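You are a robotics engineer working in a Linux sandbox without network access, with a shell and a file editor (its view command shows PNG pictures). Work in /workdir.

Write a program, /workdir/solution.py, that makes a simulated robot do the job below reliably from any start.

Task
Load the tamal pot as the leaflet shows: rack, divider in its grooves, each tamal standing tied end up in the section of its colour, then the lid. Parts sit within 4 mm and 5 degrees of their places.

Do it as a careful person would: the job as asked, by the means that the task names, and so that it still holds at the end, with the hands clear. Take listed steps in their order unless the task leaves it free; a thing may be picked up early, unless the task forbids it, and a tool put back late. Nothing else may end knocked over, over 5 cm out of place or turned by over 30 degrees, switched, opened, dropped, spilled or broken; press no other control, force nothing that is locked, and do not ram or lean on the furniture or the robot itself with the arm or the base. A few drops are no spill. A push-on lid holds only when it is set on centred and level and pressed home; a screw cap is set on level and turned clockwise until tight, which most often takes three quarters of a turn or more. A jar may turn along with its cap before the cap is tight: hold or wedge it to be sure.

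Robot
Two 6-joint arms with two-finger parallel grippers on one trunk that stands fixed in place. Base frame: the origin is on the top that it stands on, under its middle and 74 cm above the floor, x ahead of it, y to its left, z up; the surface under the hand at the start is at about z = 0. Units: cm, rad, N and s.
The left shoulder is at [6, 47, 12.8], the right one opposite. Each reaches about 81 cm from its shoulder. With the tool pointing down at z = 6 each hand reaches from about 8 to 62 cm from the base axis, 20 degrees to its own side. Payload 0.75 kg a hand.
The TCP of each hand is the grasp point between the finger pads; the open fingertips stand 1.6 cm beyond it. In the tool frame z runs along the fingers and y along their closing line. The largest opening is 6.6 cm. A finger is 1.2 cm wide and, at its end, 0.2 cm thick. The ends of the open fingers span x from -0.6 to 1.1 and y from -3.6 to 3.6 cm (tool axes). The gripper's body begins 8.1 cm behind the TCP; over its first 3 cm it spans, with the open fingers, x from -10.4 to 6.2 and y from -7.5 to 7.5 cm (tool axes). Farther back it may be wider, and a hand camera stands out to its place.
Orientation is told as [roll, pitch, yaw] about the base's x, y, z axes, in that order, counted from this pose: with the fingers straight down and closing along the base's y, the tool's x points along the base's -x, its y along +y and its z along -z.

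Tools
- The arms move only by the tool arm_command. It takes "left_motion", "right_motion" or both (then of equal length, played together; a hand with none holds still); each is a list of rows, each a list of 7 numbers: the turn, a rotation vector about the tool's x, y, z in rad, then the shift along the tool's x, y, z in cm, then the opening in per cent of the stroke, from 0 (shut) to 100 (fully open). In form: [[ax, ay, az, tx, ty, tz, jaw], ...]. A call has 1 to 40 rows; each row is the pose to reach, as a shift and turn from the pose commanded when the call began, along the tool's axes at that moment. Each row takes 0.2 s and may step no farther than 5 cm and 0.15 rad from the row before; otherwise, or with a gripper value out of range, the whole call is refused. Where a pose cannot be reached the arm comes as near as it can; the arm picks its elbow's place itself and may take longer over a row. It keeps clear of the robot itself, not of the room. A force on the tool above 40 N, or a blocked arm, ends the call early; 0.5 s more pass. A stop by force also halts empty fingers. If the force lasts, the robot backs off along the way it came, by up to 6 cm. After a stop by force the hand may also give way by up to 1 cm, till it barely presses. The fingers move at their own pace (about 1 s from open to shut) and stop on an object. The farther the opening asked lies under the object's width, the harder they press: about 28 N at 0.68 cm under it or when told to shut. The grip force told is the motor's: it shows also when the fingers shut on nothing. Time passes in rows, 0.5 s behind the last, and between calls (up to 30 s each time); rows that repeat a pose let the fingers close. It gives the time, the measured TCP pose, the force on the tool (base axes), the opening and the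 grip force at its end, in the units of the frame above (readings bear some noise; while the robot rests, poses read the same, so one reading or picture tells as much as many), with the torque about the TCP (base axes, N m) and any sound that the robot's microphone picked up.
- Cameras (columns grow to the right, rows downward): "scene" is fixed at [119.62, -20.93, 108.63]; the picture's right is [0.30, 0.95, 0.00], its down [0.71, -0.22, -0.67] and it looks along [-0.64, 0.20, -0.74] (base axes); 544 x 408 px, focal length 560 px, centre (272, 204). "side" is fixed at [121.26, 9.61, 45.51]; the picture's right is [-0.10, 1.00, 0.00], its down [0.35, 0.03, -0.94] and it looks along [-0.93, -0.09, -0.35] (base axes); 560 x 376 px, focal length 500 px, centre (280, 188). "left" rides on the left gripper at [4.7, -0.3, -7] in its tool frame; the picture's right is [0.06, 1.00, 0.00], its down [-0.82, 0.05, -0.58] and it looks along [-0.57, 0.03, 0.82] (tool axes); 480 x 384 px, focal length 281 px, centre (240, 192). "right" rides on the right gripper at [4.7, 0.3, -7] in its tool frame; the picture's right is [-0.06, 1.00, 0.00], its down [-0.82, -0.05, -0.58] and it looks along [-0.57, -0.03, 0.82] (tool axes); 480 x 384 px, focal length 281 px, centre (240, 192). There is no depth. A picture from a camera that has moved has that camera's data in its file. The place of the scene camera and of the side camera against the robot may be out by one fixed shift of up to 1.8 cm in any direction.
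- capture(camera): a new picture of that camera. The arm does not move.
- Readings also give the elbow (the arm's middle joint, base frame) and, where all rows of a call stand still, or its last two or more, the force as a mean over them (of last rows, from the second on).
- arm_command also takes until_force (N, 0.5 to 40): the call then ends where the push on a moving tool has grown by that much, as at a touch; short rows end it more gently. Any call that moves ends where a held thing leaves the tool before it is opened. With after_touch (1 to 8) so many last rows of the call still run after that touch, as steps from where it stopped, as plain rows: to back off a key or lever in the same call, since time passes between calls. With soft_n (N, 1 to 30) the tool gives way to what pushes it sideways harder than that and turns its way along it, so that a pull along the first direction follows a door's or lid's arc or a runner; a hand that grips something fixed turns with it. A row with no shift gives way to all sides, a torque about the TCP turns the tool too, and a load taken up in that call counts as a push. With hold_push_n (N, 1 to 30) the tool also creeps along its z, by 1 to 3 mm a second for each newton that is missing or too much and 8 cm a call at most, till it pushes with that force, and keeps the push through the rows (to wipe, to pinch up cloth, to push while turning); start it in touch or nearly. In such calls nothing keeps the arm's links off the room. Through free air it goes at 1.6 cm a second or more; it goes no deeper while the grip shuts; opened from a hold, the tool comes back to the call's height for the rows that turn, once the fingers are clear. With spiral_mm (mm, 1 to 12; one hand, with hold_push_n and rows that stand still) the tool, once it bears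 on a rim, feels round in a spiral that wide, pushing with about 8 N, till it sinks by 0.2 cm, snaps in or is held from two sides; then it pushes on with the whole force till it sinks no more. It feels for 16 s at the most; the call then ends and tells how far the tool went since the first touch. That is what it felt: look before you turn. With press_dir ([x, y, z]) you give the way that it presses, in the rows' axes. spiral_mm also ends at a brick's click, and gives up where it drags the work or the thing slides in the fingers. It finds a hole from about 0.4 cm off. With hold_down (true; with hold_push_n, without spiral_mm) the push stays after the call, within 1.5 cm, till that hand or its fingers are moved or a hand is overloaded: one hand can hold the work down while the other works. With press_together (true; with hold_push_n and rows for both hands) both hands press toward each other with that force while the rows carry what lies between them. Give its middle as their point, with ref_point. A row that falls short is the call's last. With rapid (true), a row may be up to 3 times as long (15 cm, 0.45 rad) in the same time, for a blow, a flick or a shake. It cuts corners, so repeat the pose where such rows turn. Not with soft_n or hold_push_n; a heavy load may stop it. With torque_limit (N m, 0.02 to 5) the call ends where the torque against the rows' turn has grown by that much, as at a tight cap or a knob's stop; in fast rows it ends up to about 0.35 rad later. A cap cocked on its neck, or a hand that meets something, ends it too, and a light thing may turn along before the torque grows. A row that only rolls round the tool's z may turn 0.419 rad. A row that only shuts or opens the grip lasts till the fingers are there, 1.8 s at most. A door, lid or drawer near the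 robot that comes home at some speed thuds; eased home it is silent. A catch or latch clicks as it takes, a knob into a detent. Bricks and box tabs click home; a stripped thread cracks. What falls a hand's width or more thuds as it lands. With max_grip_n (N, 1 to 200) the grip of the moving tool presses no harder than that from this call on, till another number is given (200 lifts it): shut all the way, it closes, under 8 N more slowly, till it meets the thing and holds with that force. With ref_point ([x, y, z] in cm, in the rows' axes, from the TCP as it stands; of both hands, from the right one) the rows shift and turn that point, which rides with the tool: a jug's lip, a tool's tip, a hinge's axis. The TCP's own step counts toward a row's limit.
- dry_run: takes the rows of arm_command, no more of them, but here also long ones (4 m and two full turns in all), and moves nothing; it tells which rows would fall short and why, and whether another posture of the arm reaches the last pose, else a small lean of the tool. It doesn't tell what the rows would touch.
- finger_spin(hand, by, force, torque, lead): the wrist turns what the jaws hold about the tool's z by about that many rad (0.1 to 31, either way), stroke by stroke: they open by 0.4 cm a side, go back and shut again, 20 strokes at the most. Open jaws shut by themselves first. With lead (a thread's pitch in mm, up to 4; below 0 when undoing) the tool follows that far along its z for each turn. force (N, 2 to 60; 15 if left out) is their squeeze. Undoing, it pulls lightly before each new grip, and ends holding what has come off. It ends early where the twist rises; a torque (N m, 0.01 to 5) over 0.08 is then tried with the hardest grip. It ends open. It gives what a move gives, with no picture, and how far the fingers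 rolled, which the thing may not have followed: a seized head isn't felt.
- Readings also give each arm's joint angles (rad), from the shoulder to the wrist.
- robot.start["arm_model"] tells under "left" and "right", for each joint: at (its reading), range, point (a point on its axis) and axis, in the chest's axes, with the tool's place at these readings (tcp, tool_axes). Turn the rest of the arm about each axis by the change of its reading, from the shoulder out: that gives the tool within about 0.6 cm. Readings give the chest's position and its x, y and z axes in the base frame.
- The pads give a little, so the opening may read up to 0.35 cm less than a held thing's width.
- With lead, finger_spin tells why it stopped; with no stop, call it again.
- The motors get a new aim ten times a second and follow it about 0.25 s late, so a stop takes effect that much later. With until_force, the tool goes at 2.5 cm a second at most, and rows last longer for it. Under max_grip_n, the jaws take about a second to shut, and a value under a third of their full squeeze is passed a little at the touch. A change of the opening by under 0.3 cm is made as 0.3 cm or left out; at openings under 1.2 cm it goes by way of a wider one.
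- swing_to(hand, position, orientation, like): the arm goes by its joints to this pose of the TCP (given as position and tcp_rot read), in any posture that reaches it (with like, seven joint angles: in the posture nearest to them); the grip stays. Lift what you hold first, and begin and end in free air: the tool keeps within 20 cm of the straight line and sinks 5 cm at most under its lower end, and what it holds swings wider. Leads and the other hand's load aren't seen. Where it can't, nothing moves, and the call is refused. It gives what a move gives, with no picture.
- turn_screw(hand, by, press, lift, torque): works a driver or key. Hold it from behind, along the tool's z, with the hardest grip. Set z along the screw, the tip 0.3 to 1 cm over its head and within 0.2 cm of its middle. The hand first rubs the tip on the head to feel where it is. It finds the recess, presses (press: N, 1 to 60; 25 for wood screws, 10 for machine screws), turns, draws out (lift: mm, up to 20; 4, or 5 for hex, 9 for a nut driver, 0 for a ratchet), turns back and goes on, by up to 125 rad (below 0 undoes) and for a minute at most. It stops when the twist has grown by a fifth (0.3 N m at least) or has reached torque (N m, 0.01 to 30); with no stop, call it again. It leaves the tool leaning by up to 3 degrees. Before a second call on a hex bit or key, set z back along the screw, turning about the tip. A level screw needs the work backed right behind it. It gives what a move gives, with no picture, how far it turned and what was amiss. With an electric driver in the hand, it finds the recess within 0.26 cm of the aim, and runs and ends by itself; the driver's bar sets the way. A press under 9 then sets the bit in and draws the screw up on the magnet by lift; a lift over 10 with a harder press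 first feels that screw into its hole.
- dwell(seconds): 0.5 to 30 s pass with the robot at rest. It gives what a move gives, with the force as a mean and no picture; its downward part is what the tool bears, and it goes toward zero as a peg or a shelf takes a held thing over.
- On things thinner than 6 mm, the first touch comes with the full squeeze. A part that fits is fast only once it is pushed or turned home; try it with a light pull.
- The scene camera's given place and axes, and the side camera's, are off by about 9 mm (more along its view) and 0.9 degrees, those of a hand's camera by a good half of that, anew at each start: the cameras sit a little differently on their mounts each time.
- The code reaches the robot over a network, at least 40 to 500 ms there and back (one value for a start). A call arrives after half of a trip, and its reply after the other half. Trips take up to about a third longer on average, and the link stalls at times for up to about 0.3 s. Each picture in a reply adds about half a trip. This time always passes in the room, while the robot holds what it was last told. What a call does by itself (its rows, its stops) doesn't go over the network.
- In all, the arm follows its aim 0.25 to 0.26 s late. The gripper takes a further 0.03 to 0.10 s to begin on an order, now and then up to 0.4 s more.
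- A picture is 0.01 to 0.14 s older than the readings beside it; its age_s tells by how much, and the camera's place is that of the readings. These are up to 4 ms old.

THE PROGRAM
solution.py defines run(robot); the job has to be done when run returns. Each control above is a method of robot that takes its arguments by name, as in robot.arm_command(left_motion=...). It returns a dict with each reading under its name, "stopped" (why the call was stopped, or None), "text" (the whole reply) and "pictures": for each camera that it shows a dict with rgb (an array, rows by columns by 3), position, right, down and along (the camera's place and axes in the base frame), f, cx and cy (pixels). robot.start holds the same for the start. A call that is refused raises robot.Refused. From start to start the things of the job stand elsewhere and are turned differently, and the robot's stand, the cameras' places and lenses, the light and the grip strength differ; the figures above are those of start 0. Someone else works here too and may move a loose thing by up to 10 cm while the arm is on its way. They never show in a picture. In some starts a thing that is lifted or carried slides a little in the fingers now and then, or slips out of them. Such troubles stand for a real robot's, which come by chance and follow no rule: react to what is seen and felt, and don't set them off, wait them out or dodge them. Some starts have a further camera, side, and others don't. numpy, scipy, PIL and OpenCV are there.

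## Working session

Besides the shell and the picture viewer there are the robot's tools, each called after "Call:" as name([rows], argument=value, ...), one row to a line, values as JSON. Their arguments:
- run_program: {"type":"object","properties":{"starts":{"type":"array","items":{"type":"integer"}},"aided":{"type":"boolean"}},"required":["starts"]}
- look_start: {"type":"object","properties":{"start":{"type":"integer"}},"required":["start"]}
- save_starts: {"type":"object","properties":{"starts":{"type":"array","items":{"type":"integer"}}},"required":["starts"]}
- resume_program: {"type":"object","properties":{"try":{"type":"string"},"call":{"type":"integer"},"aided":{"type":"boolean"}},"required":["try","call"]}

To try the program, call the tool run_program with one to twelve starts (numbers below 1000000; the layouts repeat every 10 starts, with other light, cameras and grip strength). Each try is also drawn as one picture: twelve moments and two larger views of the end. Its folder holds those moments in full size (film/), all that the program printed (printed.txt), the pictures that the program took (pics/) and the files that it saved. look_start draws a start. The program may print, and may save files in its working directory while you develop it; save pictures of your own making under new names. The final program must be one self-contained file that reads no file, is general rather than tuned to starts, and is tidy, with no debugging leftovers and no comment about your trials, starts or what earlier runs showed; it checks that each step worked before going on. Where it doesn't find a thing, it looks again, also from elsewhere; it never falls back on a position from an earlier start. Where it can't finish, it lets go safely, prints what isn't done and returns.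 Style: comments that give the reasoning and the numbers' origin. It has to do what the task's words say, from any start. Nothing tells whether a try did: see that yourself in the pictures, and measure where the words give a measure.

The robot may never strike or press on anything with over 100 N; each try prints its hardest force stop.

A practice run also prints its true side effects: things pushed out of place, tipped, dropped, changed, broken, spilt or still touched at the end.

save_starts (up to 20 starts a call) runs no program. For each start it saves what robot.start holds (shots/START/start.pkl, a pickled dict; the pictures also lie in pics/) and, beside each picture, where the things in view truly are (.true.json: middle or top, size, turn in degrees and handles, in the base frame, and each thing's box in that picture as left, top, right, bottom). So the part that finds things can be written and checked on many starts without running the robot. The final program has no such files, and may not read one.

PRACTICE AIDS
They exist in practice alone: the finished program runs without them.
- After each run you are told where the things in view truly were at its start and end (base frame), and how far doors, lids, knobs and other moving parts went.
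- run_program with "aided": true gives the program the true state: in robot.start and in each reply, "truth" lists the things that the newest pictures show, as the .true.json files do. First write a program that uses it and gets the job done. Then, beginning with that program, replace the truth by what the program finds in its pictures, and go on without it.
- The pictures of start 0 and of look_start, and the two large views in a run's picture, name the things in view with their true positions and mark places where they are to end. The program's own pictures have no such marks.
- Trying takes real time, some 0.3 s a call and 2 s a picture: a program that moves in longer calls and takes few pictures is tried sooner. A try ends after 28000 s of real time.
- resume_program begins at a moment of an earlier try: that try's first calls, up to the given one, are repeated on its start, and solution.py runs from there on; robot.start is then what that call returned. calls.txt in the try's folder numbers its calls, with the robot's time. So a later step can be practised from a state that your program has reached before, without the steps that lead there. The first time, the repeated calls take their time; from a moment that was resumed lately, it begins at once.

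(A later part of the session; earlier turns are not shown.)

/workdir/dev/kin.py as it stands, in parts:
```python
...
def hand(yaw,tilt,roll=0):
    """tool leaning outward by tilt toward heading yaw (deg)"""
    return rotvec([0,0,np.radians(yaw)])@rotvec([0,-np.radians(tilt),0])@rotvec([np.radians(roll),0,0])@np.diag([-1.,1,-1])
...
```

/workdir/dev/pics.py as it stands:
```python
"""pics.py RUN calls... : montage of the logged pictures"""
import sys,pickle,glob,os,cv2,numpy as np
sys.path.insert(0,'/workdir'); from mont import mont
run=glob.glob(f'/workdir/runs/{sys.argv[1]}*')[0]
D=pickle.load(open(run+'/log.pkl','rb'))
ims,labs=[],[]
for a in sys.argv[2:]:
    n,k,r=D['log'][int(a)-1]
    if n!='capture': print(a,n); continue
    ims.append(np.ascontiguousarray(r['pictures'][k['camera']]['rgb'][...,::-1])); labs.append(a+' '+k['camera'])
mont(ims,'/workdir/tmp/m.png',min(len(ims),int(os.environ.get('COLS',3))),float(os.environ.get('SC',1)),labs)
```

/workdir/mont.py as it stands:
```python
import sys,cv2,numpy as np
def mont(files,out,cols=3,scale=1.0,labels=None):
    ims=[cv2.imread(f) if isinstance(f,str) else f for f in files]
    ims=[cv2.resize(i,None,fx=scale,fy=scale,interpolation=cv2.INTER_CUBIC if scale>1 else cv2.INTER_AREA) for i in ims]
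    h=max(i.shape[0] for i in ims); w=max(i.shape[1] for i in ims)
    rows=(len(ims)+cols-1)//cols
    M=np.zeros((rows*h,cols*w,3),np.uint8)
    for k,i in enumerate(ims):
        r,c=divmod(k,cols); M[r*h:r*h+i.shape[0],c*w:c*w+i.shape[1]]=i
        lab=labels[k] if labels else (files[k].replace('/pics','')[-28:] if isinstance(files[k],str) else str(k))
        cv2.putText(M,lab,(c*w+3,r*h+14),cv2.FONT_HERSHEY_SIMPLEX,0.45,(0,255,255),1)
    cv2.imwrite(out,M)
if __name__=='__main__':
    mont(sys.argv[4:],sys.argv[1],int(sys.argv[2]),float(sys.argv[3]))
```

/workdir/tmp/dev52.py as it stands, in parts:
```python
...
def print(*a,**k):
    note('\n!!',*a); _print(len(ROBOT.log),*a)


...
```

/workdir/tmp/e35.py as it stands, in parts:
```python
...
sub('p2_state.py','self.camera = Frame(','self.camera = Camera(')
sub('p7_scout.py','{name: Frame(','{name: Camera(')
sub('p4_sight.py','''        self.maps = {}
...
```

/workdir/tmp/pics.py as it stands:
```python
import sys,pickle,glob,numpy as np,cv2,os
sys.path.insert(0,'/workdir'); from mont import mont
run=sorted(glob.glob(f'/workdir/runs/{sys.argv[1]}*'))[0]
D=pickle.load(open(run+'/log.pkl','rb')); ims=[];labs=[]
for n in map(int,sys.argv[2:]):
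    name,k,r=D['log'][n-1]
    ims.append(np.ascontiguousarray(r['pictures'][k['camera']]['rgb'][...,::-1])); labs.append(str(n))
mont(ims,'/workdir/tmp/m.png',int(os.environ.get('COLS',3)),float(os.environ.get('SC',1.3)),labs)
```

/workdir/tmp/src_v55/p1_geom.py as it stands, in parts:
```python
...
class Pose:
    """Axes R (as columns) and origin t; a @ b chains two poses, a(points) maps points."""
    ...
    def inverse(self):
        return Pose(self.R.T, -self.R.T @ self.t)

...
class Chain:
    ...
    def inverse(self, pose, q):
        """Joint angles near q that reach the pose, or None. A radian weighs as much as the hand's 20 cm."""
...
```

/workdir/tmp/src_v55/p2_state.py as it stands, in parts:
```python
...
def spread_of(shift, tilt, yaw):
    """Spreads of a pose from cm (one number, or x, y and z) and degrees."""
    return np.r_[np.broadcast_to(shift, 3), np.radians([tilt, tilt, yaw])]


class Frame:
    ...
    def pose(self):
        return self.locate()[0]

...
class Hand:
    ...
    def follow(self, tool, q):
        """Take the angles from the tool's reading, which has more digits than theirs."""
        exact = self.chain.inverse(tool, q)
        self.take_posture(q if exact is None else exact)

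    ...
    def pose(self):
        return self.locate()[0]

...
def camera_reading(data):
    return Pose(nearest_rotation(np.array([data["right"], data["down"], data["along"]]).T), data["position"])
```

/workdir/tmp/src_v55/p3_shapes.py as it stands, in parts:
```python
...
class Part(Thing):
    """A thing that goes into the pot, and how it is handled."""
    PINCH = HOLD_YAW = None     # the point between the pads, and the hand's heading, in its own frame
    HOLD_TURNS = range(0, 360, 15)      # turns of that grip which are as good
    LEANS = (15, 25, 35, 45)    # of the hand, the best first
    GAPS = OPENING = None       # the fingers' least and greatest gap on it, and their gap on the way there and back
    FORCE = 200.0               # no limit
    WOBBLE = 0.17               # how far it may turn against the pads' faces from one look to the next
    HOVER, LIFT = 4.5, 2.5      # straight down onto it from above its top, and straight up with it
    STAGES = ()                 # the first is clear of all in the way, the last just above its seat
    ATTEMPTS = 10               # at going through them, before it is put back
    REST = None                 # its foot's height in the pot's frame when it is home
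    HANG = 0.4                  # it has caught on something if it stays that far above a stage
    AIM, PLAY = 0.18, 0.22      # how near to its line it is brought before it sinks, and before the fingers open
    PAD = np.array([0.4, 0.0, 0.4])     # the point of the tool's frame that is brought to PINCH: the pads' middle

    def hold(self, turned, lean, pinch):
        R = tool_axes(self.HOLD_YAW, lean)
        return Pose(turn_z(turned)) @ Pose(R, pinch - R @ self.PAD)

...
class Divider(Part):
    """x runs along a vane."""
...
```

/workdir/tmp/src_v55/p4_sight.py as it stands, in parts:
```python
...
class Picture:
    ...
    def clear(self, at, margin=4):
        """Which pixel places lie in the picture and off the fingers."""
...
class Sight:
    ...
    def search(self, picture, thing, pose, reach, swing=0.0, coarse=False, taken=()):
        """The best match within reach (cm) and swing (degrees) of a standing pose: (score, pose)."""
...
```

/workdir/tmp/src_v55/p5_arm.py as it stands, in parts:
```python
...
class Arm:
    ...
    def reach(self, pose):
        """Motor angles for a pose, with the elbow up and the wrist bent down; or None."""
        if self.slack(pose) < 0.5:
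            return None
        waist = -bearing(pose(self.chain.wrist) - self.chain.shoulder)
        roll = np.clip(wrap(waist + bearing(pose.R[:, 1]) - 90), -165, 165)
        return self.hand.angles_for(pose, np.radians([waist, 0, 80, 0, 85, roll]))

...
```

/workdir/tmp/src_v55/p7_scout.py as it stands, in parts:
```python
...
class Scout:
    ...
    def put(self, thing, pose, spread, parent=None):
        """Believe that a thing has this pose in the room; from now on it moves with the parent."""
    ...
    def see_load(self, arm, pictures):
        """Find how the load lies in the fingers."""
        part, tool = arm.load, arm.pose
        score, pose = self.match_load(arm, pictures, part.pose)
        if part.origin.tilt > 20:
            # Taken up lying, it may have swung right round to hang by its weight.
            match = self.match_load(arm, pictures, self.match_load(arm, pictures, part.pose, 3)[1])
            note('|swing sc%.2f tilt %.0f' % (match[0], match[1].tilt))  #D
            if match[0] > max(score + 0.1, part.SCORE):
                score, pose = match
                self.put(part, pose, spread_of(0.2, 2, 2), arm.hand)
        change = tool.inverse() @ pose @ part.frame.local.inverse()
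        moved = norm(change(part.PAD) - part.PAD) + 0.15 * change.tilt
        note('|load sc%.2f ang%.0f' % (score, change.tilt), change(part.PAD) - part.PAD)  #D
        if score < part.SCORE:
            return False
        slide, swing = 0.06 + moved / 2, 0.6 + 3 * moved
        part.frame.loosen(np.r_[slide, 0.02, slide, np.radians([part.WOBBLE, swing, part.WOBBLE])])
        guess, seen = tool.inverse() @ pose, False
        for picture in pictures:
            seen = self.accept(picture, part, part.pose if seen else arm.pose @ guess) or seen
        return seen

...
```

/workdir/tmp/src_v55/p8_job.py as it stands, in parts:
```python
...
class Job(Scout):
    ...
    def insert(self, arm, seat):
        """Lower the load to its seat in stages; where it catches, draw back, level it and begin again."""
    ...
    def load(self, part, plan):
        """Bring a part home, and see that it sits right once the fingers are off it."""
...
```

View /workdir/tmp/m.png

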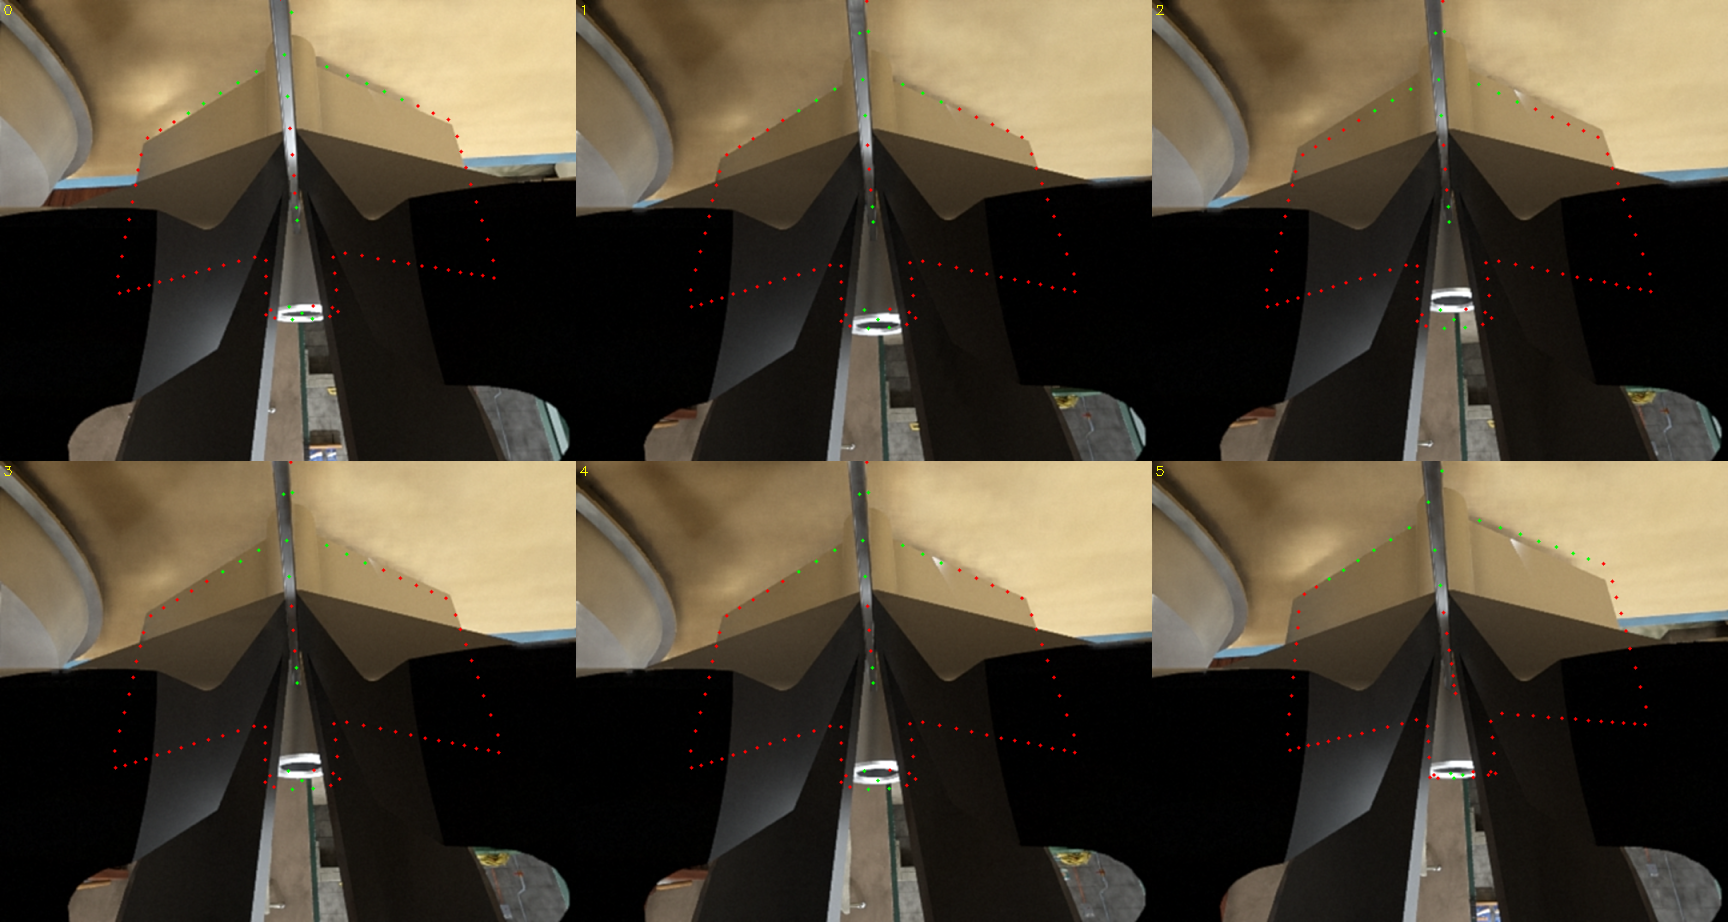

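```bash
cd /workdir && P=runs/057_start90/pics; python3 mont.py tmp/m.png 3 1.0 $P/147_left.png $P/174_left.png $P/216_left.png; python3 - <<'E'
import glob,re,numpy as np
res={}
for f in sorted(glob.glob('/workdir/runs/0[3-5]*/notes.txt')):
    part=None; first=False
    for l in open(f):
        m=re.match(r'== (\w+)',l)
        if m: part=m.group(1); first=True; head=l; continue
        m=re.search(r'\|load sc([0-9.]+)(.*)',l)
        if m and first:
            first=False
            sh=re.search(r'sh([0-9.]+)',m.group(2))
            lean=re.search(r'(left|right).*lean (\d+)',head)
            res.setdefault(part,[]).append((float(m.group(1)),float(sh.group(1)) if sh else -1,f.split('/')[3],lean.groups() if lean else None))
for p,v in res.items():
    v.sort(key=lambda t:t[0]); print(p,len(v),np.percentile([a[0] for a in v],[0,5,25,50,95]))
    if p in('divider','rack','lid'): print('   ',v[:8]); print('   by share',sorted(v,key=lambda t:t[1])[:6])
E
grep -n "class Fingers" -A48 src/p3_shapes.py
```

```text
rack 33 [0.51  0.562 0.62  0.63  0.654]
    [(0.51, 0.68, '051_start5', ('right', '25')), (0.55, 0.79, '050_start14', ('right', '35')), (0.57, 0.93, '051_start0', ('right', '25')), (0.57, 0.82, '051_start5', ('right', '25')), (0.58, 0.88, '046_start0', ('right', '25')), (0.6, 0.87, '046_start5', ('right', '25')), (0.6, 0.91, '053_start9', ('right', '35')), (0.6, 0.87, '058_start90', ('right', '25'))]
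   by share [(0.51, 0.68, '051_start5', ('right', '25')), (0.55, 0.79, '050_start14', ('right', '35')), (0.57, 0.82, '051_start5', ('right', '25')), (0.62, 0.86, '046_start6', ('right', '25')), (0.6, 0.87, '046_start5', ('right', '25')), (0.6, 0.87, '058_start90', ('right', '25'))]
divider 32 [0.35  0.411 0.43  0.45  0.5  ]
    [(0.35, 0.84, '045_start3', ('right', '30')), (0.4, 0.74, '051_start2', ('left', '30')), (0.42, 0.66, '041_start141', ('left', '30')), (0.42, 0.78, '041_start144', ('left', '30')), (0.43, 0.68, '041_start56', ('left', '30')), (0.43, 0.69, '045_start2', ('left', '30')), (0.43, 0.69, '045_start4', ('left', '30')), (0.43, 0.82, '046_start6', ('left', '30'))]
   by share [(0.48, 0.5, '046_start5', ('left', '30')), (0.47, 0.55, '055_start9', ('left', '25')), (0.45, 0.57, '041_start145', ('left', '30')), (0.5, 0.64, '046_start9', ('left', '30')), (0.44, 0.65, '045_start8', ('left', '30')), (0.42, 0.66, '041_start141', ('left', '30'))]
green 98 [0.48 0.56 0.66 0.69 0.73]
red 81 [0.53 0.55 0.64 0.69 0.73]
pink 70 [0.45  0.589 0.64  0.69  0.74 ]
lid 21 [0.33 0.37 0.41 0.43 0.48]
    [(0.33, 0.55, '058_start90', ('right', '45')), (0.37, 0.69, '051_start5', ('right', '45')), (0.39, 0.75, '051_start14', ('right', '45')), (0.39, 0.72, '058_start92', ('right', '50')), (0.41, 0.73, '045_start3', ('right', '50')), (0.41, 0.79, '045_start4', ('right', '45')), (0.41, 0.65, '051_start5', ('right', '45')), (0.41, 0.72, '051_start5', ('right', '45'))]
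   by share [(0.33, 0.55, '058_start90', ('right', '45')), (0.46, 0.61, '046_start2', ('right', '55')), (0.5, 0.61, '041_start57', ('right', '55')), (0.41, 0.65, '051_start5', ('right', '45')), (0.48, 0.66, '051_start2', ('right', '50')), (0.46, 0.68, '046_start0', ('right', '45'))]
RESCUE 96 [0.29   0.3675 0.48   0.54   0.65  ]
UNLOAD 14 [0.42   0.42   0.475  0.57   0.7035]
398:class Fingers(Thing):
399-    """The fingers' outline in the tool's frame: the hand camera's yardstick for its own seat."""
400-    # Corners of the finger at +y, with y from its gripping face: the tip's two ends, then points up
401-    # the edge on the camera's side and up the far edge.
402-    TIP_NEAR, TIP_FAR, EDGE_NEAR, EDGE_FAR = (0.96, 0.0, 1.5), (-0.02, 0.0, 1.5), (1.61, 1.55, -1.5), (-1.62, 0.44, -2.9)
403-    TIP_THICK = 0.17
404-
405-    def __init__(self, hand):
406-        super().__init__("fingers")
407-        self.frame = hand
408-
409-    def corners(self, points, side):
410-        return (np.array(points, float) + [0, self.frame.gap / 2, 0]) * [1, side, 1]
411-
412-    def outline(self, eye):
413-        curves = []
414-        for side in (-1, 1):
415-            near, far, up_near, up_far = self.corners([self.TIP_NEAR, self.TIP_FAR, self.EDGE_NEAR, self.EDGE_FAR], side)
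416-            curves += [stroke(near + [0, side * self.TIP_THICK, 0], up_near, 14, (1, 0, 1), DARK),
417-                       stroke(near, far, 5, (0, -side, 0), DARK), stroke(far, up_far, 14, (0, -side, 0), DARK)]
418-        return Outline(curves)
419-
420-    def solids(self):
421-        """Convex pieces that cover what the camera sees of the fingers."""
422-        blade = [self.TIP_NEAR, self.TIP_FAR, (0.96, 0.2, 1.5), (2.1, 2.7, -3.6), (2.1, 0.5, -3.6),
423-                 (-3.6, 0.9, -8.0), (-3.6, 6.0, -8.0), (0.0, 6.0, -6.0)]
424-        knuckle = [(x, y, z) for x, z in ((2.75, -3.3), (3.1, -4.6), (0.0, -7.5)) for y in (0.55, 4.0)]
425-        return [self.corners(piece, side) for piece in (blade, knuckle) for side in (-1, 1)]
```

View /workdir/tmp/m.png

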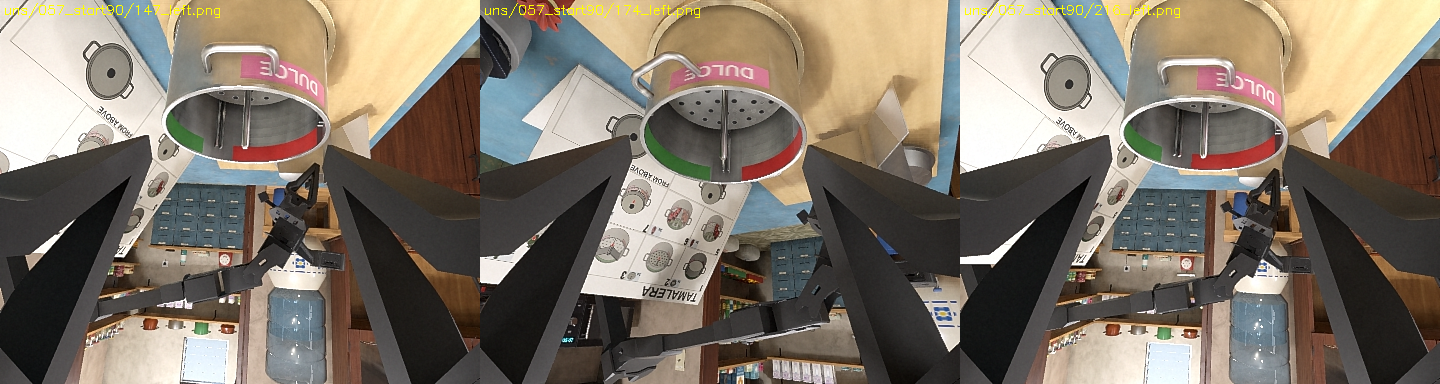

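```bash
cd /workdir && cat > tmp/q3.py <<'E'
import sys,copy,cv2,json,glob,numpy as np
sys.path.insert(0,'/workdir/dev'); import state
G,job,D=state.get('058_start90',60)
globals().update({k:v for k,v in G.items() if not k.startswith('__') and k!='print'})
G['_notes'].clear()
part=job.divider; Divider.SCORE=0.1
x,P=job.belief.x.copy(),job.belief.P.copy()
def test(arm,d,lean=None,gap=0.11):
    job.belief.x,job.belief.P=x.copy(),P.copy()
    tool=camera_reading(d)@arm.hand.mount.inverse(); q=arm.reach(tool)
    if q is None: return None
    arm.hand.follow(tool,q); arm.hand.gap=gap
    lean=lean or 5*round((180-arm.pose.tilt)/5)
    part.origin=Pose()
    job.put(part,arm.pose@part.hold(0,lean,part.PINCH).inverse(),spread_of(0.15,1.5,1.5),arm.hand); arm.load=part
    pic=Picture(d,arm.hand.camera,arm.fingers); G['_notes'].clear()
    ok=job.see_load(arm,[pic]); arm.load=None
    return ok,''.join(G['_notes']).strip()
def get(f):
    d=json.load(open(f.replace('.png','.json'))); d['rgb']=cv2.imread(f)[...,::-1].copy(); return d
for f in ['145','146','172','173','193','194','214','215','239','240','261']:
    print(f,test(job.arms[1],get(f'runs/057_start90/pics/{f}_right.png')))
import re
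neg=[]
for f in sorted(glob.glob('runs/057_start90/pics/*_right.png')+glob.glob('runs/057_start90/pics/*_left.png')):
    n=int(f.split('/')[-1][:3]); side=f.split('_')[-1][:-4]
    if side=='right' and 138<=n<=330: continue
    r=test(job.arms[side=='right'],get(f),25)
    if r: neg.append((float(re.search(r'sc([0-9.]+)',r[1]).group(1)),bool(r[0]),n,side,r[1][-60:]))
neg.sort(reverse=True); print(len(neg),np.percentile([n[0] for n in neg],[50,75,90,99]))
for t in (0.3,0.22,0.2): print(t,sum(n[0]>=t for n in neg),sum(n[0]>=t and n[1] for n in neg))
for n in neg[:14]: print(n)
E
OPENBLAS_NUM_THREADS=1 python3 tmp/q3.py
```

```text
145 (np.float64(0.6521739130434783), '|load sc0.30 ang1 [-0.  0. -0.] divider sh0.65 su0.9')
146 (np.float64(0.6666666666666666), '|load sc0.30 ang1 [-0.  0. -0.] divider sh0.67 su0.9')
172 (np.float64(0.5882352941176471), '|load sc0.28 ang1 [ 0.28 -0.   -0.35] divider sh0.59 su1.8')
173 (np.float64(0.6666666666666666), '|load sc0.27 ang2 [ 0.19 -0.   -0.31] divider sh0.67 su0.9')
193 (np.float64(0.6), '|load sc0.28 ang0 [0.4  0.   0.15] divider sh0.60 su1.8')
194 (np.float64(0.55), '|load sc0.28 ang3 [0.04 0.   0.31] divider sh0.55 su1.4')
214 (np.float64(0.631578947368421), '|load sc0.28 ang1 [0.31 0.   0.19] divider sh0.63 su1.1')
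215 (np.float64(0.631578947368421), '|load sc0.28 ang0 [0.22 0.   0.23] divider sh0.63 su1.2')
239 (np.float64(0.5789473684210527), '|load sc0.25 ang1 [0.22 0.   0.01] divider sh0.58 su0.8')
240 (np.float64(0.65), '|load sc0.24 ang1 [0.04 0.   0.09] divider sh0.65 su1.6')
261 (np.float64(0.5217391304347826), '|load sc0.32 ang4 [-0.4  -0.    0.11] divider sh0.52 su2.1')
144 [0.24 0.26 0.29 0.34]
0.3 6 3
0.22 107 16
0.2 126 17
(0.35, False, 371, 'left', 'oad sc0.35 ang7 [-0.15  0.01 -0.75] divider sh0.43 su1.5 REJ')
(0.34, True, 424, 'left', '|load sc0.34 ang6 [-0.85 -0.    0.73] divider sh0.46 su2.0')
(0.33, True, 11, 'right', '|load sc0.33 ang14 [ 0.58 -0.    0.75] divider sh0.45 su2.4')
(0.32, True, 241, 'left', '|load sc0.32 ang1 [ 0.69 -0.    0.41] divider sh0.49 su2.6')
(0.3, False, 27, 'left', 'oad sc0.30 ang0 [-0.31  0.03 -0.51] divider sh0.35 su2.4 REJ')
(0.3, False, 22, 'left', 'oad sc0.30 ang8 [ 1.   -0.04  0.54] divider sh0.28 su2.8 REJ')
(0.29, True, 395, 'left', '|load sc0.29 ang1 [-1.28  0.02 -0.08] divider sh0.48 su2.1')
(0.29, True, 374, 'left', '|load sc0.29 ang2 [-1.27  0.01  0.28] divider sh0.48 su3.0')
(0.29, True, 325, 'left', '|load sc0.29 ang5 [-0.87  0.    0.49] divider sh0.55 su2.8')
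(0.29, True, 229, 'left', '|load sc0.29 ang3 [-0.08 -0.    0.27] divider sh0.49 su2.6')
(0.29, True, 0, 'left', '|load sc0.29 ang3 [-0.89  0.04 -0.7 ] divider sh0.48 su1.8')
(0.29, False, 519, 'right', '|load sc0.29 ang3 [1.2  0.01 2.1 ] divider sh0.33 su1.3 REJ')
(0.29, False, 494, 'left', 'oad sc0.29 ang6 [-0.47  0.   -0.18] divider sh0.39 su2.6 REJ')
(0.29, False, 298, 'left', 'ad sc0.29 ang10 [-0.02 -0.    0.36] divider sh0.32 su4.1 REJ')
```

```bash
cd /workdir && python3 - <<'E'
import sys; sys.path.insert(0,'dev'); from ed import sub
sub('p3_shapes.py','''    FORCE = 200.0               # no limit
''','''    FORCE = 200.0               # no limit
    GLIMPSE = 0.22              # the least that it scores in its own hand's picture alone, where the fingers hide most of it
''')
sub('p7_scout.py','''        if score < part.SCORE:
            return False
        slide,''','''        if score < (part.SCORE if len(pictures) > 1 else part.GLIMPSE):
            return False
        slide,''')
E
sed -n 300,397p src/p3_shapes.py; cat dev/sum.sh; W=230 dev/pr.sh 055_start9 150 275 | cut -c1-230
```

```text
        super().__init__(colour + " tamal")
        self.colour, self.number = colour, COLOURS.index(colour)
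        self.section, self.slot = Pose(turn_z(120 * self.number)), None
        # The body's skin as a grid, by height and bearing, from PROFILE's heights and half widths.
        z = np.linspace(0, self.PROFILE[-1][0], 15)[:, None, None]
        section = ring(1, 0, np.arange(0, 360, 12))
        section *= self.SLIM * np.sum(np.abs(section) ** 2.6, axis=1, keepdims=True) ** (-1 / 2.6)
        self.skin = np.interp(z, *np.array(self.PROFILE).T) * section + z * UP
        self.normals = unit(np.cross(np.roll(self.skin, -1, 1) - np.roll(self.skin, 1, 1), np.gradient(self.skin, axis=0)))

    def holds(self):
        yield from super().holds()
        # It is round enough to be taken at any turn, if need be.
        for turned, lean in itertools.product(range(0, 360, 30), (0, 15, 30, -15)):
            yield self.hold(turned, lean, self.PINCH), 6.0

    def rescue_holds(self):
        """Holds from all sides, with the fingertips well past its axis; its ends have to stay clear of the palm."""
        # Held off its centre of weight, at 4.5, a lying tamal swings, and from its shoulder it then slips.
        swing = 1.5 * np.sin(np.radians(self.pose.tilt)) ** 2
        # Only its tied end is to be had where it leans on the pot's wall; the fingers have least to go by there.
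        costs = {9.3: 9.0, 8.25: 1.1, 6.5: 0.25, 4.5: 0.75, 2.0: 2.0}
        for turned, lean, height in itertools.product(range(0, 360, 15), range(-165, 181, 15), costs):
            hold = self.hold(turned, lean, height * UP) @ Pose(t=0.45 * UP)
            if hold.inverse()([0 * UP, self.HEIGHT * UP])[:, 2].min() > -4.8:
                yield hold, min(2.0, abs(wrap(turned, 180)) / 15) + costs[height] + swing * (height - 4.5) ** 2

    def opening(self, hold):
        """The body is wider than the shoulder."""
        return self.OPENING if hold(self.PAD)[2] > 7.5 else self.OPENING + 1.2

    def lowest(self, pose):
        """The height of its lowest point."""
        return pose(np.vstack([*self.skin, ring(self.FRILL, self.HEIGHT, range(0, 360, 30))]))[:, 2].min()

    def seats(self, yaw, hold):
        """The fingers open across the row."""
        return [self.section @ Pose(turn_z(by - bearing(hold.R[:, 1])), (*self.slot, self.REST)) for by in (0, 180)]

    def is_home(self, pose):
        miss = self.section.inverse()(pose.t) - (*self.slot, self.REST)
        return norm(miss[:2]) < 0.7 and abs(miss[2]) < 0.7 and pose.tilt < 6

    def outline(self, eye):
        skin, normals, edge = self.skin, self.normals, HUSK_EDGE + self.number
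        square = np.sum(normals * (eye - skin), axis=-1)
        # The flanks lie where the skin turns away from the eye: going round it, or, seen end on, along it.
        curves = []
        for axis, sign in ((1, 1), (1, -1), (0, np.sign(eye[2]))):
            next_skin, next_normals, next_square = (np.roll(a, -1, axis) for a in (skin, normals, square))
            crossing = (sign * square < 0) & (sign * next_square >= 0)
            crossing[-1] &= bool(axis)
            part = (square[crossing] / (square - next_square)[crossing])[:, None]
            points = skin[crossing] + part * (next_skin - skin)[crossing]
            outward = normals[crossing] + part * (next_normals - normals)[crossing]
            curves.append((points, np.cross(outward, eye - points), outward, edge))
        rim, near = square[0] * np.sign(eye[2]) > 0.3 * norm(eye), bearing(eye)
        curves.append((skin[0, rim], np.cross(normals[0, rim], UP), normals[0, rim] - UP, edge))
        for points, *rest in (arc(self.FRILL, self.HEIGHT, 12, 1, 1, edge),
                              arc(self.TIE, self.TIE_Z, 10, 0, 1, edge, near - 55, near + 55),
                              arc(self.TIE, self.TIE_Z + 0.27, 8, 0, -1, edge, near - 50, near + 50)):
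            curves.append((points * self.SLIM, *rest))
        shown = square[2:-2, ::3] > 0.3 * square[2:-2].max(axis=1, keepdims=True).clip(0)
        curves.append(dots(skin[2:-2, ::3][shown][::2], HUSK + self.number))
        outline = Outline(curves)
        # The frill's edge doesn't show against the tamal's own husk.
        lost = (outline.curve == 4) & self.hides(eye, outline.points + 12 * unit(outline.points - eye))
        return outline.keep(~lost)

    def sunk(self, pose):
        """The tray may hide its foot, unless it has fallen over or is in a hand or in the pot."""
        return self.POCKET if pose.tilt < 45 and not (self.frame and self.frame.parent) else super().sunk(pose)


class Leaflet(Thing):
    """An A3 sheet that leans back from its lower edge; x points out of its face. It is only to be avoided."""
    SYMMETRY, SPAN, GIRTH, GROUND, ROUGH = 360.0, 21.0, 0.0, 0.0, 0.6
    TOP = np.array([-13.5, 0.0, 26.5])
    # Its drawings are dark ovals: place across and up the sheet, half width, half height.
    DRAWINGS = ([(y, 22.0, 2.5, 3.0) for y in (-15, -5, 5, 15)] + [(y, 13.2, 2.5, 3.0) for y in (-15, -5, 5)]
                + [(-10, 5.0, 3.1, 3.8), (10, 4.7, 3.4, 3.4)])
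    BULK = [(-13.5 * k / 5, y, 26.5 * k / 5, 2.0) for k in range(1, 6) for y in range(-21, 22, 3)]
    berth = 1.0     # it stands that much higher where a corner rests on the board

    def cylinders(self, pose):
        return super().cylinders(pose) + [0, 0, self.berth, 0]

    def outline(self, eye):
        sheet = np.array([[0, 1, 0], unit(self.TOP), [0, 0, 0]])
        left, right = -self.SPAN * sheet[0], self.SPAN * sheet[0]
        curves = [stroke(left + self.TOP, right + self.TOP, 12, self.TOP, BRIGHT)]
        curves += [stroke(end, end + self.TOP, 8, end, BRIGHT) for end in (left, right)]
        points, tangents, outward, _ = arc(1, 0, 6, 1, 0, DARK)
        for across, up, width, height in self.DRAWINGS:
            curves.append(((points * [width, height, 0] + [across, up, 0]) @ sheet, tangents @ sheet, outward @ sheet, DARK))
        outline = Outline(curves)
        return outline.keep(np.full(len(outline.points), unit(eye) @ np.cross(sheet[0], sheet[1]) > 0.35))

#!/bin/sh
# sum.sh RUN: the recovery steps of a dev run
for d in /workdir/runs/$1*; do echo "--- $(basename $d)"; grep -E "^==|^!!|hunt|down" $d/notes.txt | sed -E 's/\|(see|load|swing) [^|]*//g; s/ tool \[[^]]*\]//' | grep -vE "^== (green|red|pink) tamal|Beginning anew: the (left|right) arm was stopped|injected slip" | cut -c1-${W:-130}; done
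150 |see d0.15 sc0.49 sh0.83 su1.5 
152 |gap 2.66
154 |gap 2.66 |swing sc0.42 tilt 95 |load sc0.43 ang2 [-0.16 0.1 0.46] sh0.76 su1.2 
155 |swing sc0.41 tilt 93 |load sc0.41 ang1 [-0.06 0.02 0.12] sh0.77 su0.4 
157 |swing sc0.57 tilt 89 |load sc0.57 ang1 [-0.08 0. 0.12] sh0.77 su1.0 
158 |see d0.31 sc0.59 sh0.85 su4.2 
162 |swing sc0.58 tilt 91 |load sc0.59 ang1 [0.12 0. 0.07] sh0.77 su1.1 
163 |see d0.17 sc0.62 sh0.78 su2.3 
166 |swing sc0.59 tilt 93 |load sc0.59 ang2 [0.12 0. 0.07] sh0.77 su0.9 |down [-0.04 0. 0.48] 1.7467007949044038
169 |glance leaflet 0.75
172 |see d0.15 sc0.00 red tamal NO |see d0.31 sc0.00 pink tamal NO
174 |see d0.27 sc0.28 pot NO |see d0.27 sc0.00 red tamal NO |see d0.36 sc0.00 pink tamal NO
177 |see d0.26 sc0.22 pot NO |see d0.35 sc0.00 red tamal NO |see d0.43 sc0.00 pink tamal NO
179 |see d0.09 sc0.00 red tamal NO |see d0.28 sc0.00 pink tamal NO |hunt green tamal sc0.69 [50.79 3.24 2.94] axis [-0.87 0.49 -0.05] 
== RESCUE green tamal risk 11.2 left lean 60 at 4.3 tool [ 0.37 -0.46 -0.81] end [45.97 5.19 1.2 ] 0.0 [-0.22 -0.84 -0.5 ]
183 |see d0.61 sc0.57 sh0.71 su1.1 
186 |see d0.20 sc0.54 sh0.53 su2.5 
192 |gap 2.63
194 |gap 2.63 |swing sc0.50 tilt 93 |load sc0.50 ang1 [-0.11 0.03 0.18] sh0.60 su1.2 
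195 |swing sc0.52 tilt 92 |load sc0.52 ang1 [ 0.08 0. -0.05] sh0.62 su0.8 
197 |swing sc0.51 tilt 91 |load sc0.51 ang1 [-0.13 -0. 0.18] sh0.63 su0.8 
198 |see d0.39 sc0.43 sh0.58 su1.9 
202 |swing sc0.51 tilt 91 |load sc0.51 ang1 [-0.04 -0. 0.14] sh0.66 su0.7 
203 |see d0.18 sc0.44 sh0.56 su0.9 
207 |swing sc0.50 tilt 91 |load sc0.50 ang1 [-0.04 -0.01 0.14] sh0.63 su0.5 |down [0.02 0.11 0.36] 0.5166645634897361
210 |glance leaflet 0.74
213 |see d0.30 sc0.10 pot NO |see d0.29 sc0.00 red tamal NO |see d0.38 sc0.00 pink tamal NO
215 |see d0.15 sc0.00 red tamal NO |see d0.31 sc0.00 pink tamal NO
217 |see d0.15 sc0.00 red tamal NO |see d0.31 sc0.00 pink tamal NO
220 |see d0.08 sc0.00 red tamal NO |see d0.28 sc0.00 pink tamal NO |hunt green tamal sc0.70 [46.92 0.66 3.1 ] axis [-0.27 0.96 -0.07] 
== RESCUE green tamal risk 9.9 left lean 60 at 4.3 tool [-0.04 -0.59 -0.8 ] end [45.97 5.19 1.2 ] 0.0 [-0.22 -0.84 -0.5 ]
224 |see d0.63 sc0.54 sh0.69 su1.6 
228 |see d0.14 sc0.61 sh0.55 su0.6 
231 |gap 2.77
233 |gap 2.77 |swing sc0.61 tilt 92 |load sc0.61 ang0 [ 0.41 0.06 -0.09] sh0.68 su2.4 
234 |swing sc0.61 tilt 92 |load sc0.61 ang0 [-0.14 -0.02 0.03] sh0.61 su0.3 
!! STOP stopped in row 35 (left hand): the held thing left the tool
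TROUBLE 
!! the left arm was stopped in row 35 (left hand): the held thing left the tool.
238 |glance leaflet 0.76
241 |see d0.32 sc0.19 pot NO |see d0.29 sc0.00 red tamal NO |see d0.31 sc0.00 red tamal NO
243 |see d0.11 sc0.00 red tamal NO |see d0.11 sc0.00 red tamal NO
245 |see d0.14 sc0.00 red tamal NO |see d0.14 sc0.00 red tamal NO
248 |see d0.10 sc0.00 red tamal NO |see d0.10 sc0.00 red tamal NO |hunt green tamal sc0.66 [41.56 4. 2.6 ] axis [ 0.95 0.32 -0.03] 
== RESCUE green tamal risk 15.2 left lean 75 at 4.4 tool [-0.19 -0.33 -0.93] end [45.97 5.19 1.2 ] 0.0 [ 0.25 -0.93 -0.26]
252 |see d0.62 sc0.61 sh0.85 su1.6 
256 |see d0.12 sc0.71 sh0.82 su1.8 
262 |gap 2.96
264 |gap 2.89 |swing sc0.67 tilt 90 |load sc0.65 ang1 [0.07 0.03 0.12] sh0.68 su2.0 
265 |swing sc0.66 tilt 88 |load sc0.66 ang0 [-0. -0. -0.] sh0.68 su0.3 
!! STOP stopped in row 29 (left hand): the held thing left the tool
TROUBLE 
!! the left arm was stopped in row 29 (left hand): the held thing left the tool.
269 |glance leaflet 0.76
272 |see d0.30 sc0.27 pot NO |see d0.28 sc0.00 red tamal NO |see d0.38 sc0.00 pink tamal NO
274 |see d0.18 sc0.00 red tamal NO |see d0.33 sc0.00 pink tamal NO
```

```bash
cd /workdir && OPENBLAS_NUM_THREADS=1 python3 - <<'E'
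import pickle,numpy as np
D=pickle.load(open('runs/055_start9/log.pkl','rb'))
for n in [192,193,196,199,200,201,204,205,206,208,209,231,232,235,236,237,262,263,266,267,268]:
    name,k,r=D['log'][n-1]
    if name=='capture': print(n,'cap'); continue
    rows=k.get('left_motion') or k.get('right_motion')
    print(n,name,len(rows) if rows else '',rows and round(rows[-1][6]*0.066,2),r['left_position'],r['left_tcp_rot'],r['left_finger_gap'],r['left_gripper_force'],r['left_force'],(r['stopped'] or '')[:200], [l for l in r['text'].split('\n') if 'sound' in l.lower()])
E
SC=1.0 COLS=4 python3 tmp/pics.py 055_start9 194 197 203 207 233 234 264 265
```

```text
192 arm_command 3 0.0 [47.28, 5.34, 3.78] [-0.419, -0.548, -0.19] 2.63 5.5 [-0.8, 1.6, 2.6]  []
193 arm_command 17 0.0 [46.91, 5.34, 13.97] [-0.407, -0.515, -0.201] 2.63 5.1 [0.4, -0.2, -0.8]  []
196 arm_command 16 0.0 [46.28, 4.69, 15.11] [-0.03, -0.523, -1.242] 2.63 5.2 [-0.5, 0.5, -0.9]  []
199 arm_command 4 0.0 [46.21, 4.5, 14.43] [-0.009, -0.524, -1.253] 2.63 4.7 [-0.9, 1.4, -1.7]  []
200 arm_command 5 0.0 [46.37, 4.34, 14.78] [-0.003, -0.534, -1.248] 2.63 4.9 [0.6, -2.0, -1.8]  []
201 arm_command 20 0.0 [46.65, 4.38, 6.77] [0.004, -0.541, -1.25] 2.63 5.2 [-0.3, 0.7, -1.0]  []
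204 arm_command 4 0.0 [46.56, 4.19, 6.7] [0.025, -0.541, -1.264] 2.63 5.0 [3.2, -2.3, -1.0]  []
205 arm_command 4 0.0 [46.45, 4.47, 6.73] [0.017, -0.532, -1.26] 2.63 4.6 [-0.3, -0.3, -0.7]  []
206 arm_command 9 0.0 [46.47, 4.42, 4.31] [0.024, -0.538, -1.262] 2.63 4.9 [0.5, -1.1, -0.6]  []
208 arm_command 3 3.8 [46.52, 4.31, 4.34] [0.024, -0.543, -1.263] 3.85 0.1 [1.6, -1.5, 0.5]  []
209 arm_command 14 3.8 [45.97, 4.15, 11.92] [0.021, -0.543, -1.262] 3.81 0.1 [-0.9, -0.1, -0.6]  []
231 arm_command 3 0.0 [46.04, 5.27, 3.61] [0.274, 0.564, 2.042] 2.77 4.8 [-1.3, 0.5, -0.3]  []
232 arm_command 17 0.0 [45.79, 5.31, 14.75] [0.283, 0.555, 2.038] 2.77 4.0 [-2.3, 0.7, -0.8]  []
235 arm_command 40 0.0 [45.77, 4.95, 18.41] [-0.829, 0.138, -0.06] 1.78 0.0 [0.8, -1.1, 1.4] stopped in row 35 (left hand): the held thing left the tool; the commanded pose is now the measured one []
236 swing_to  None [45.64, 5.15, 18.7] [-0.813, 0.157, -0.055] 0.0 0.0 [-3.8, 2.7, -0.4]  []
237 arm_command 3 3.8 [45.64, 5.12, 18.72] [-0.813, 0.16, -0.06] 3.81 0.0 [-2.8, 2.5, -0.6]  []
262 arm_command 3 0.0 [46.63, 5.29, 3.37] [-0.283, 0.237, 0.372] 2.96 4.4 [-1.8, 1.6, 1.8]  []
263 arm_command 17 0.0 [46.6, 5.33, 13.82] [-0.267, 0.241, 0.37] 2.89 5.9 [4.0, -3.2, -0.1]  []
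266 arm_command 35 0.0 [46.08, 6.23, 17.13] [-0.265, -1.25, -0.965] 0.0 0.0 [-0.7, 0.0, 1.1] stopped in row 29 (left hand): the held thing left the tool; the commanded pose is now the measured one []
267 swing_to  None [45.96, 6.47, 16.44] [-0.283, -1.211, -0.948] 0.0 0.0 [-0.4, 0.4, -1.1]  []
268 arm_command 3 3.8 [45.98, 6.49, 16.49] [-0.29, -1.209, -0.941] 3.81 0.0 [-0.8, -0.9, -0.1]  []
```

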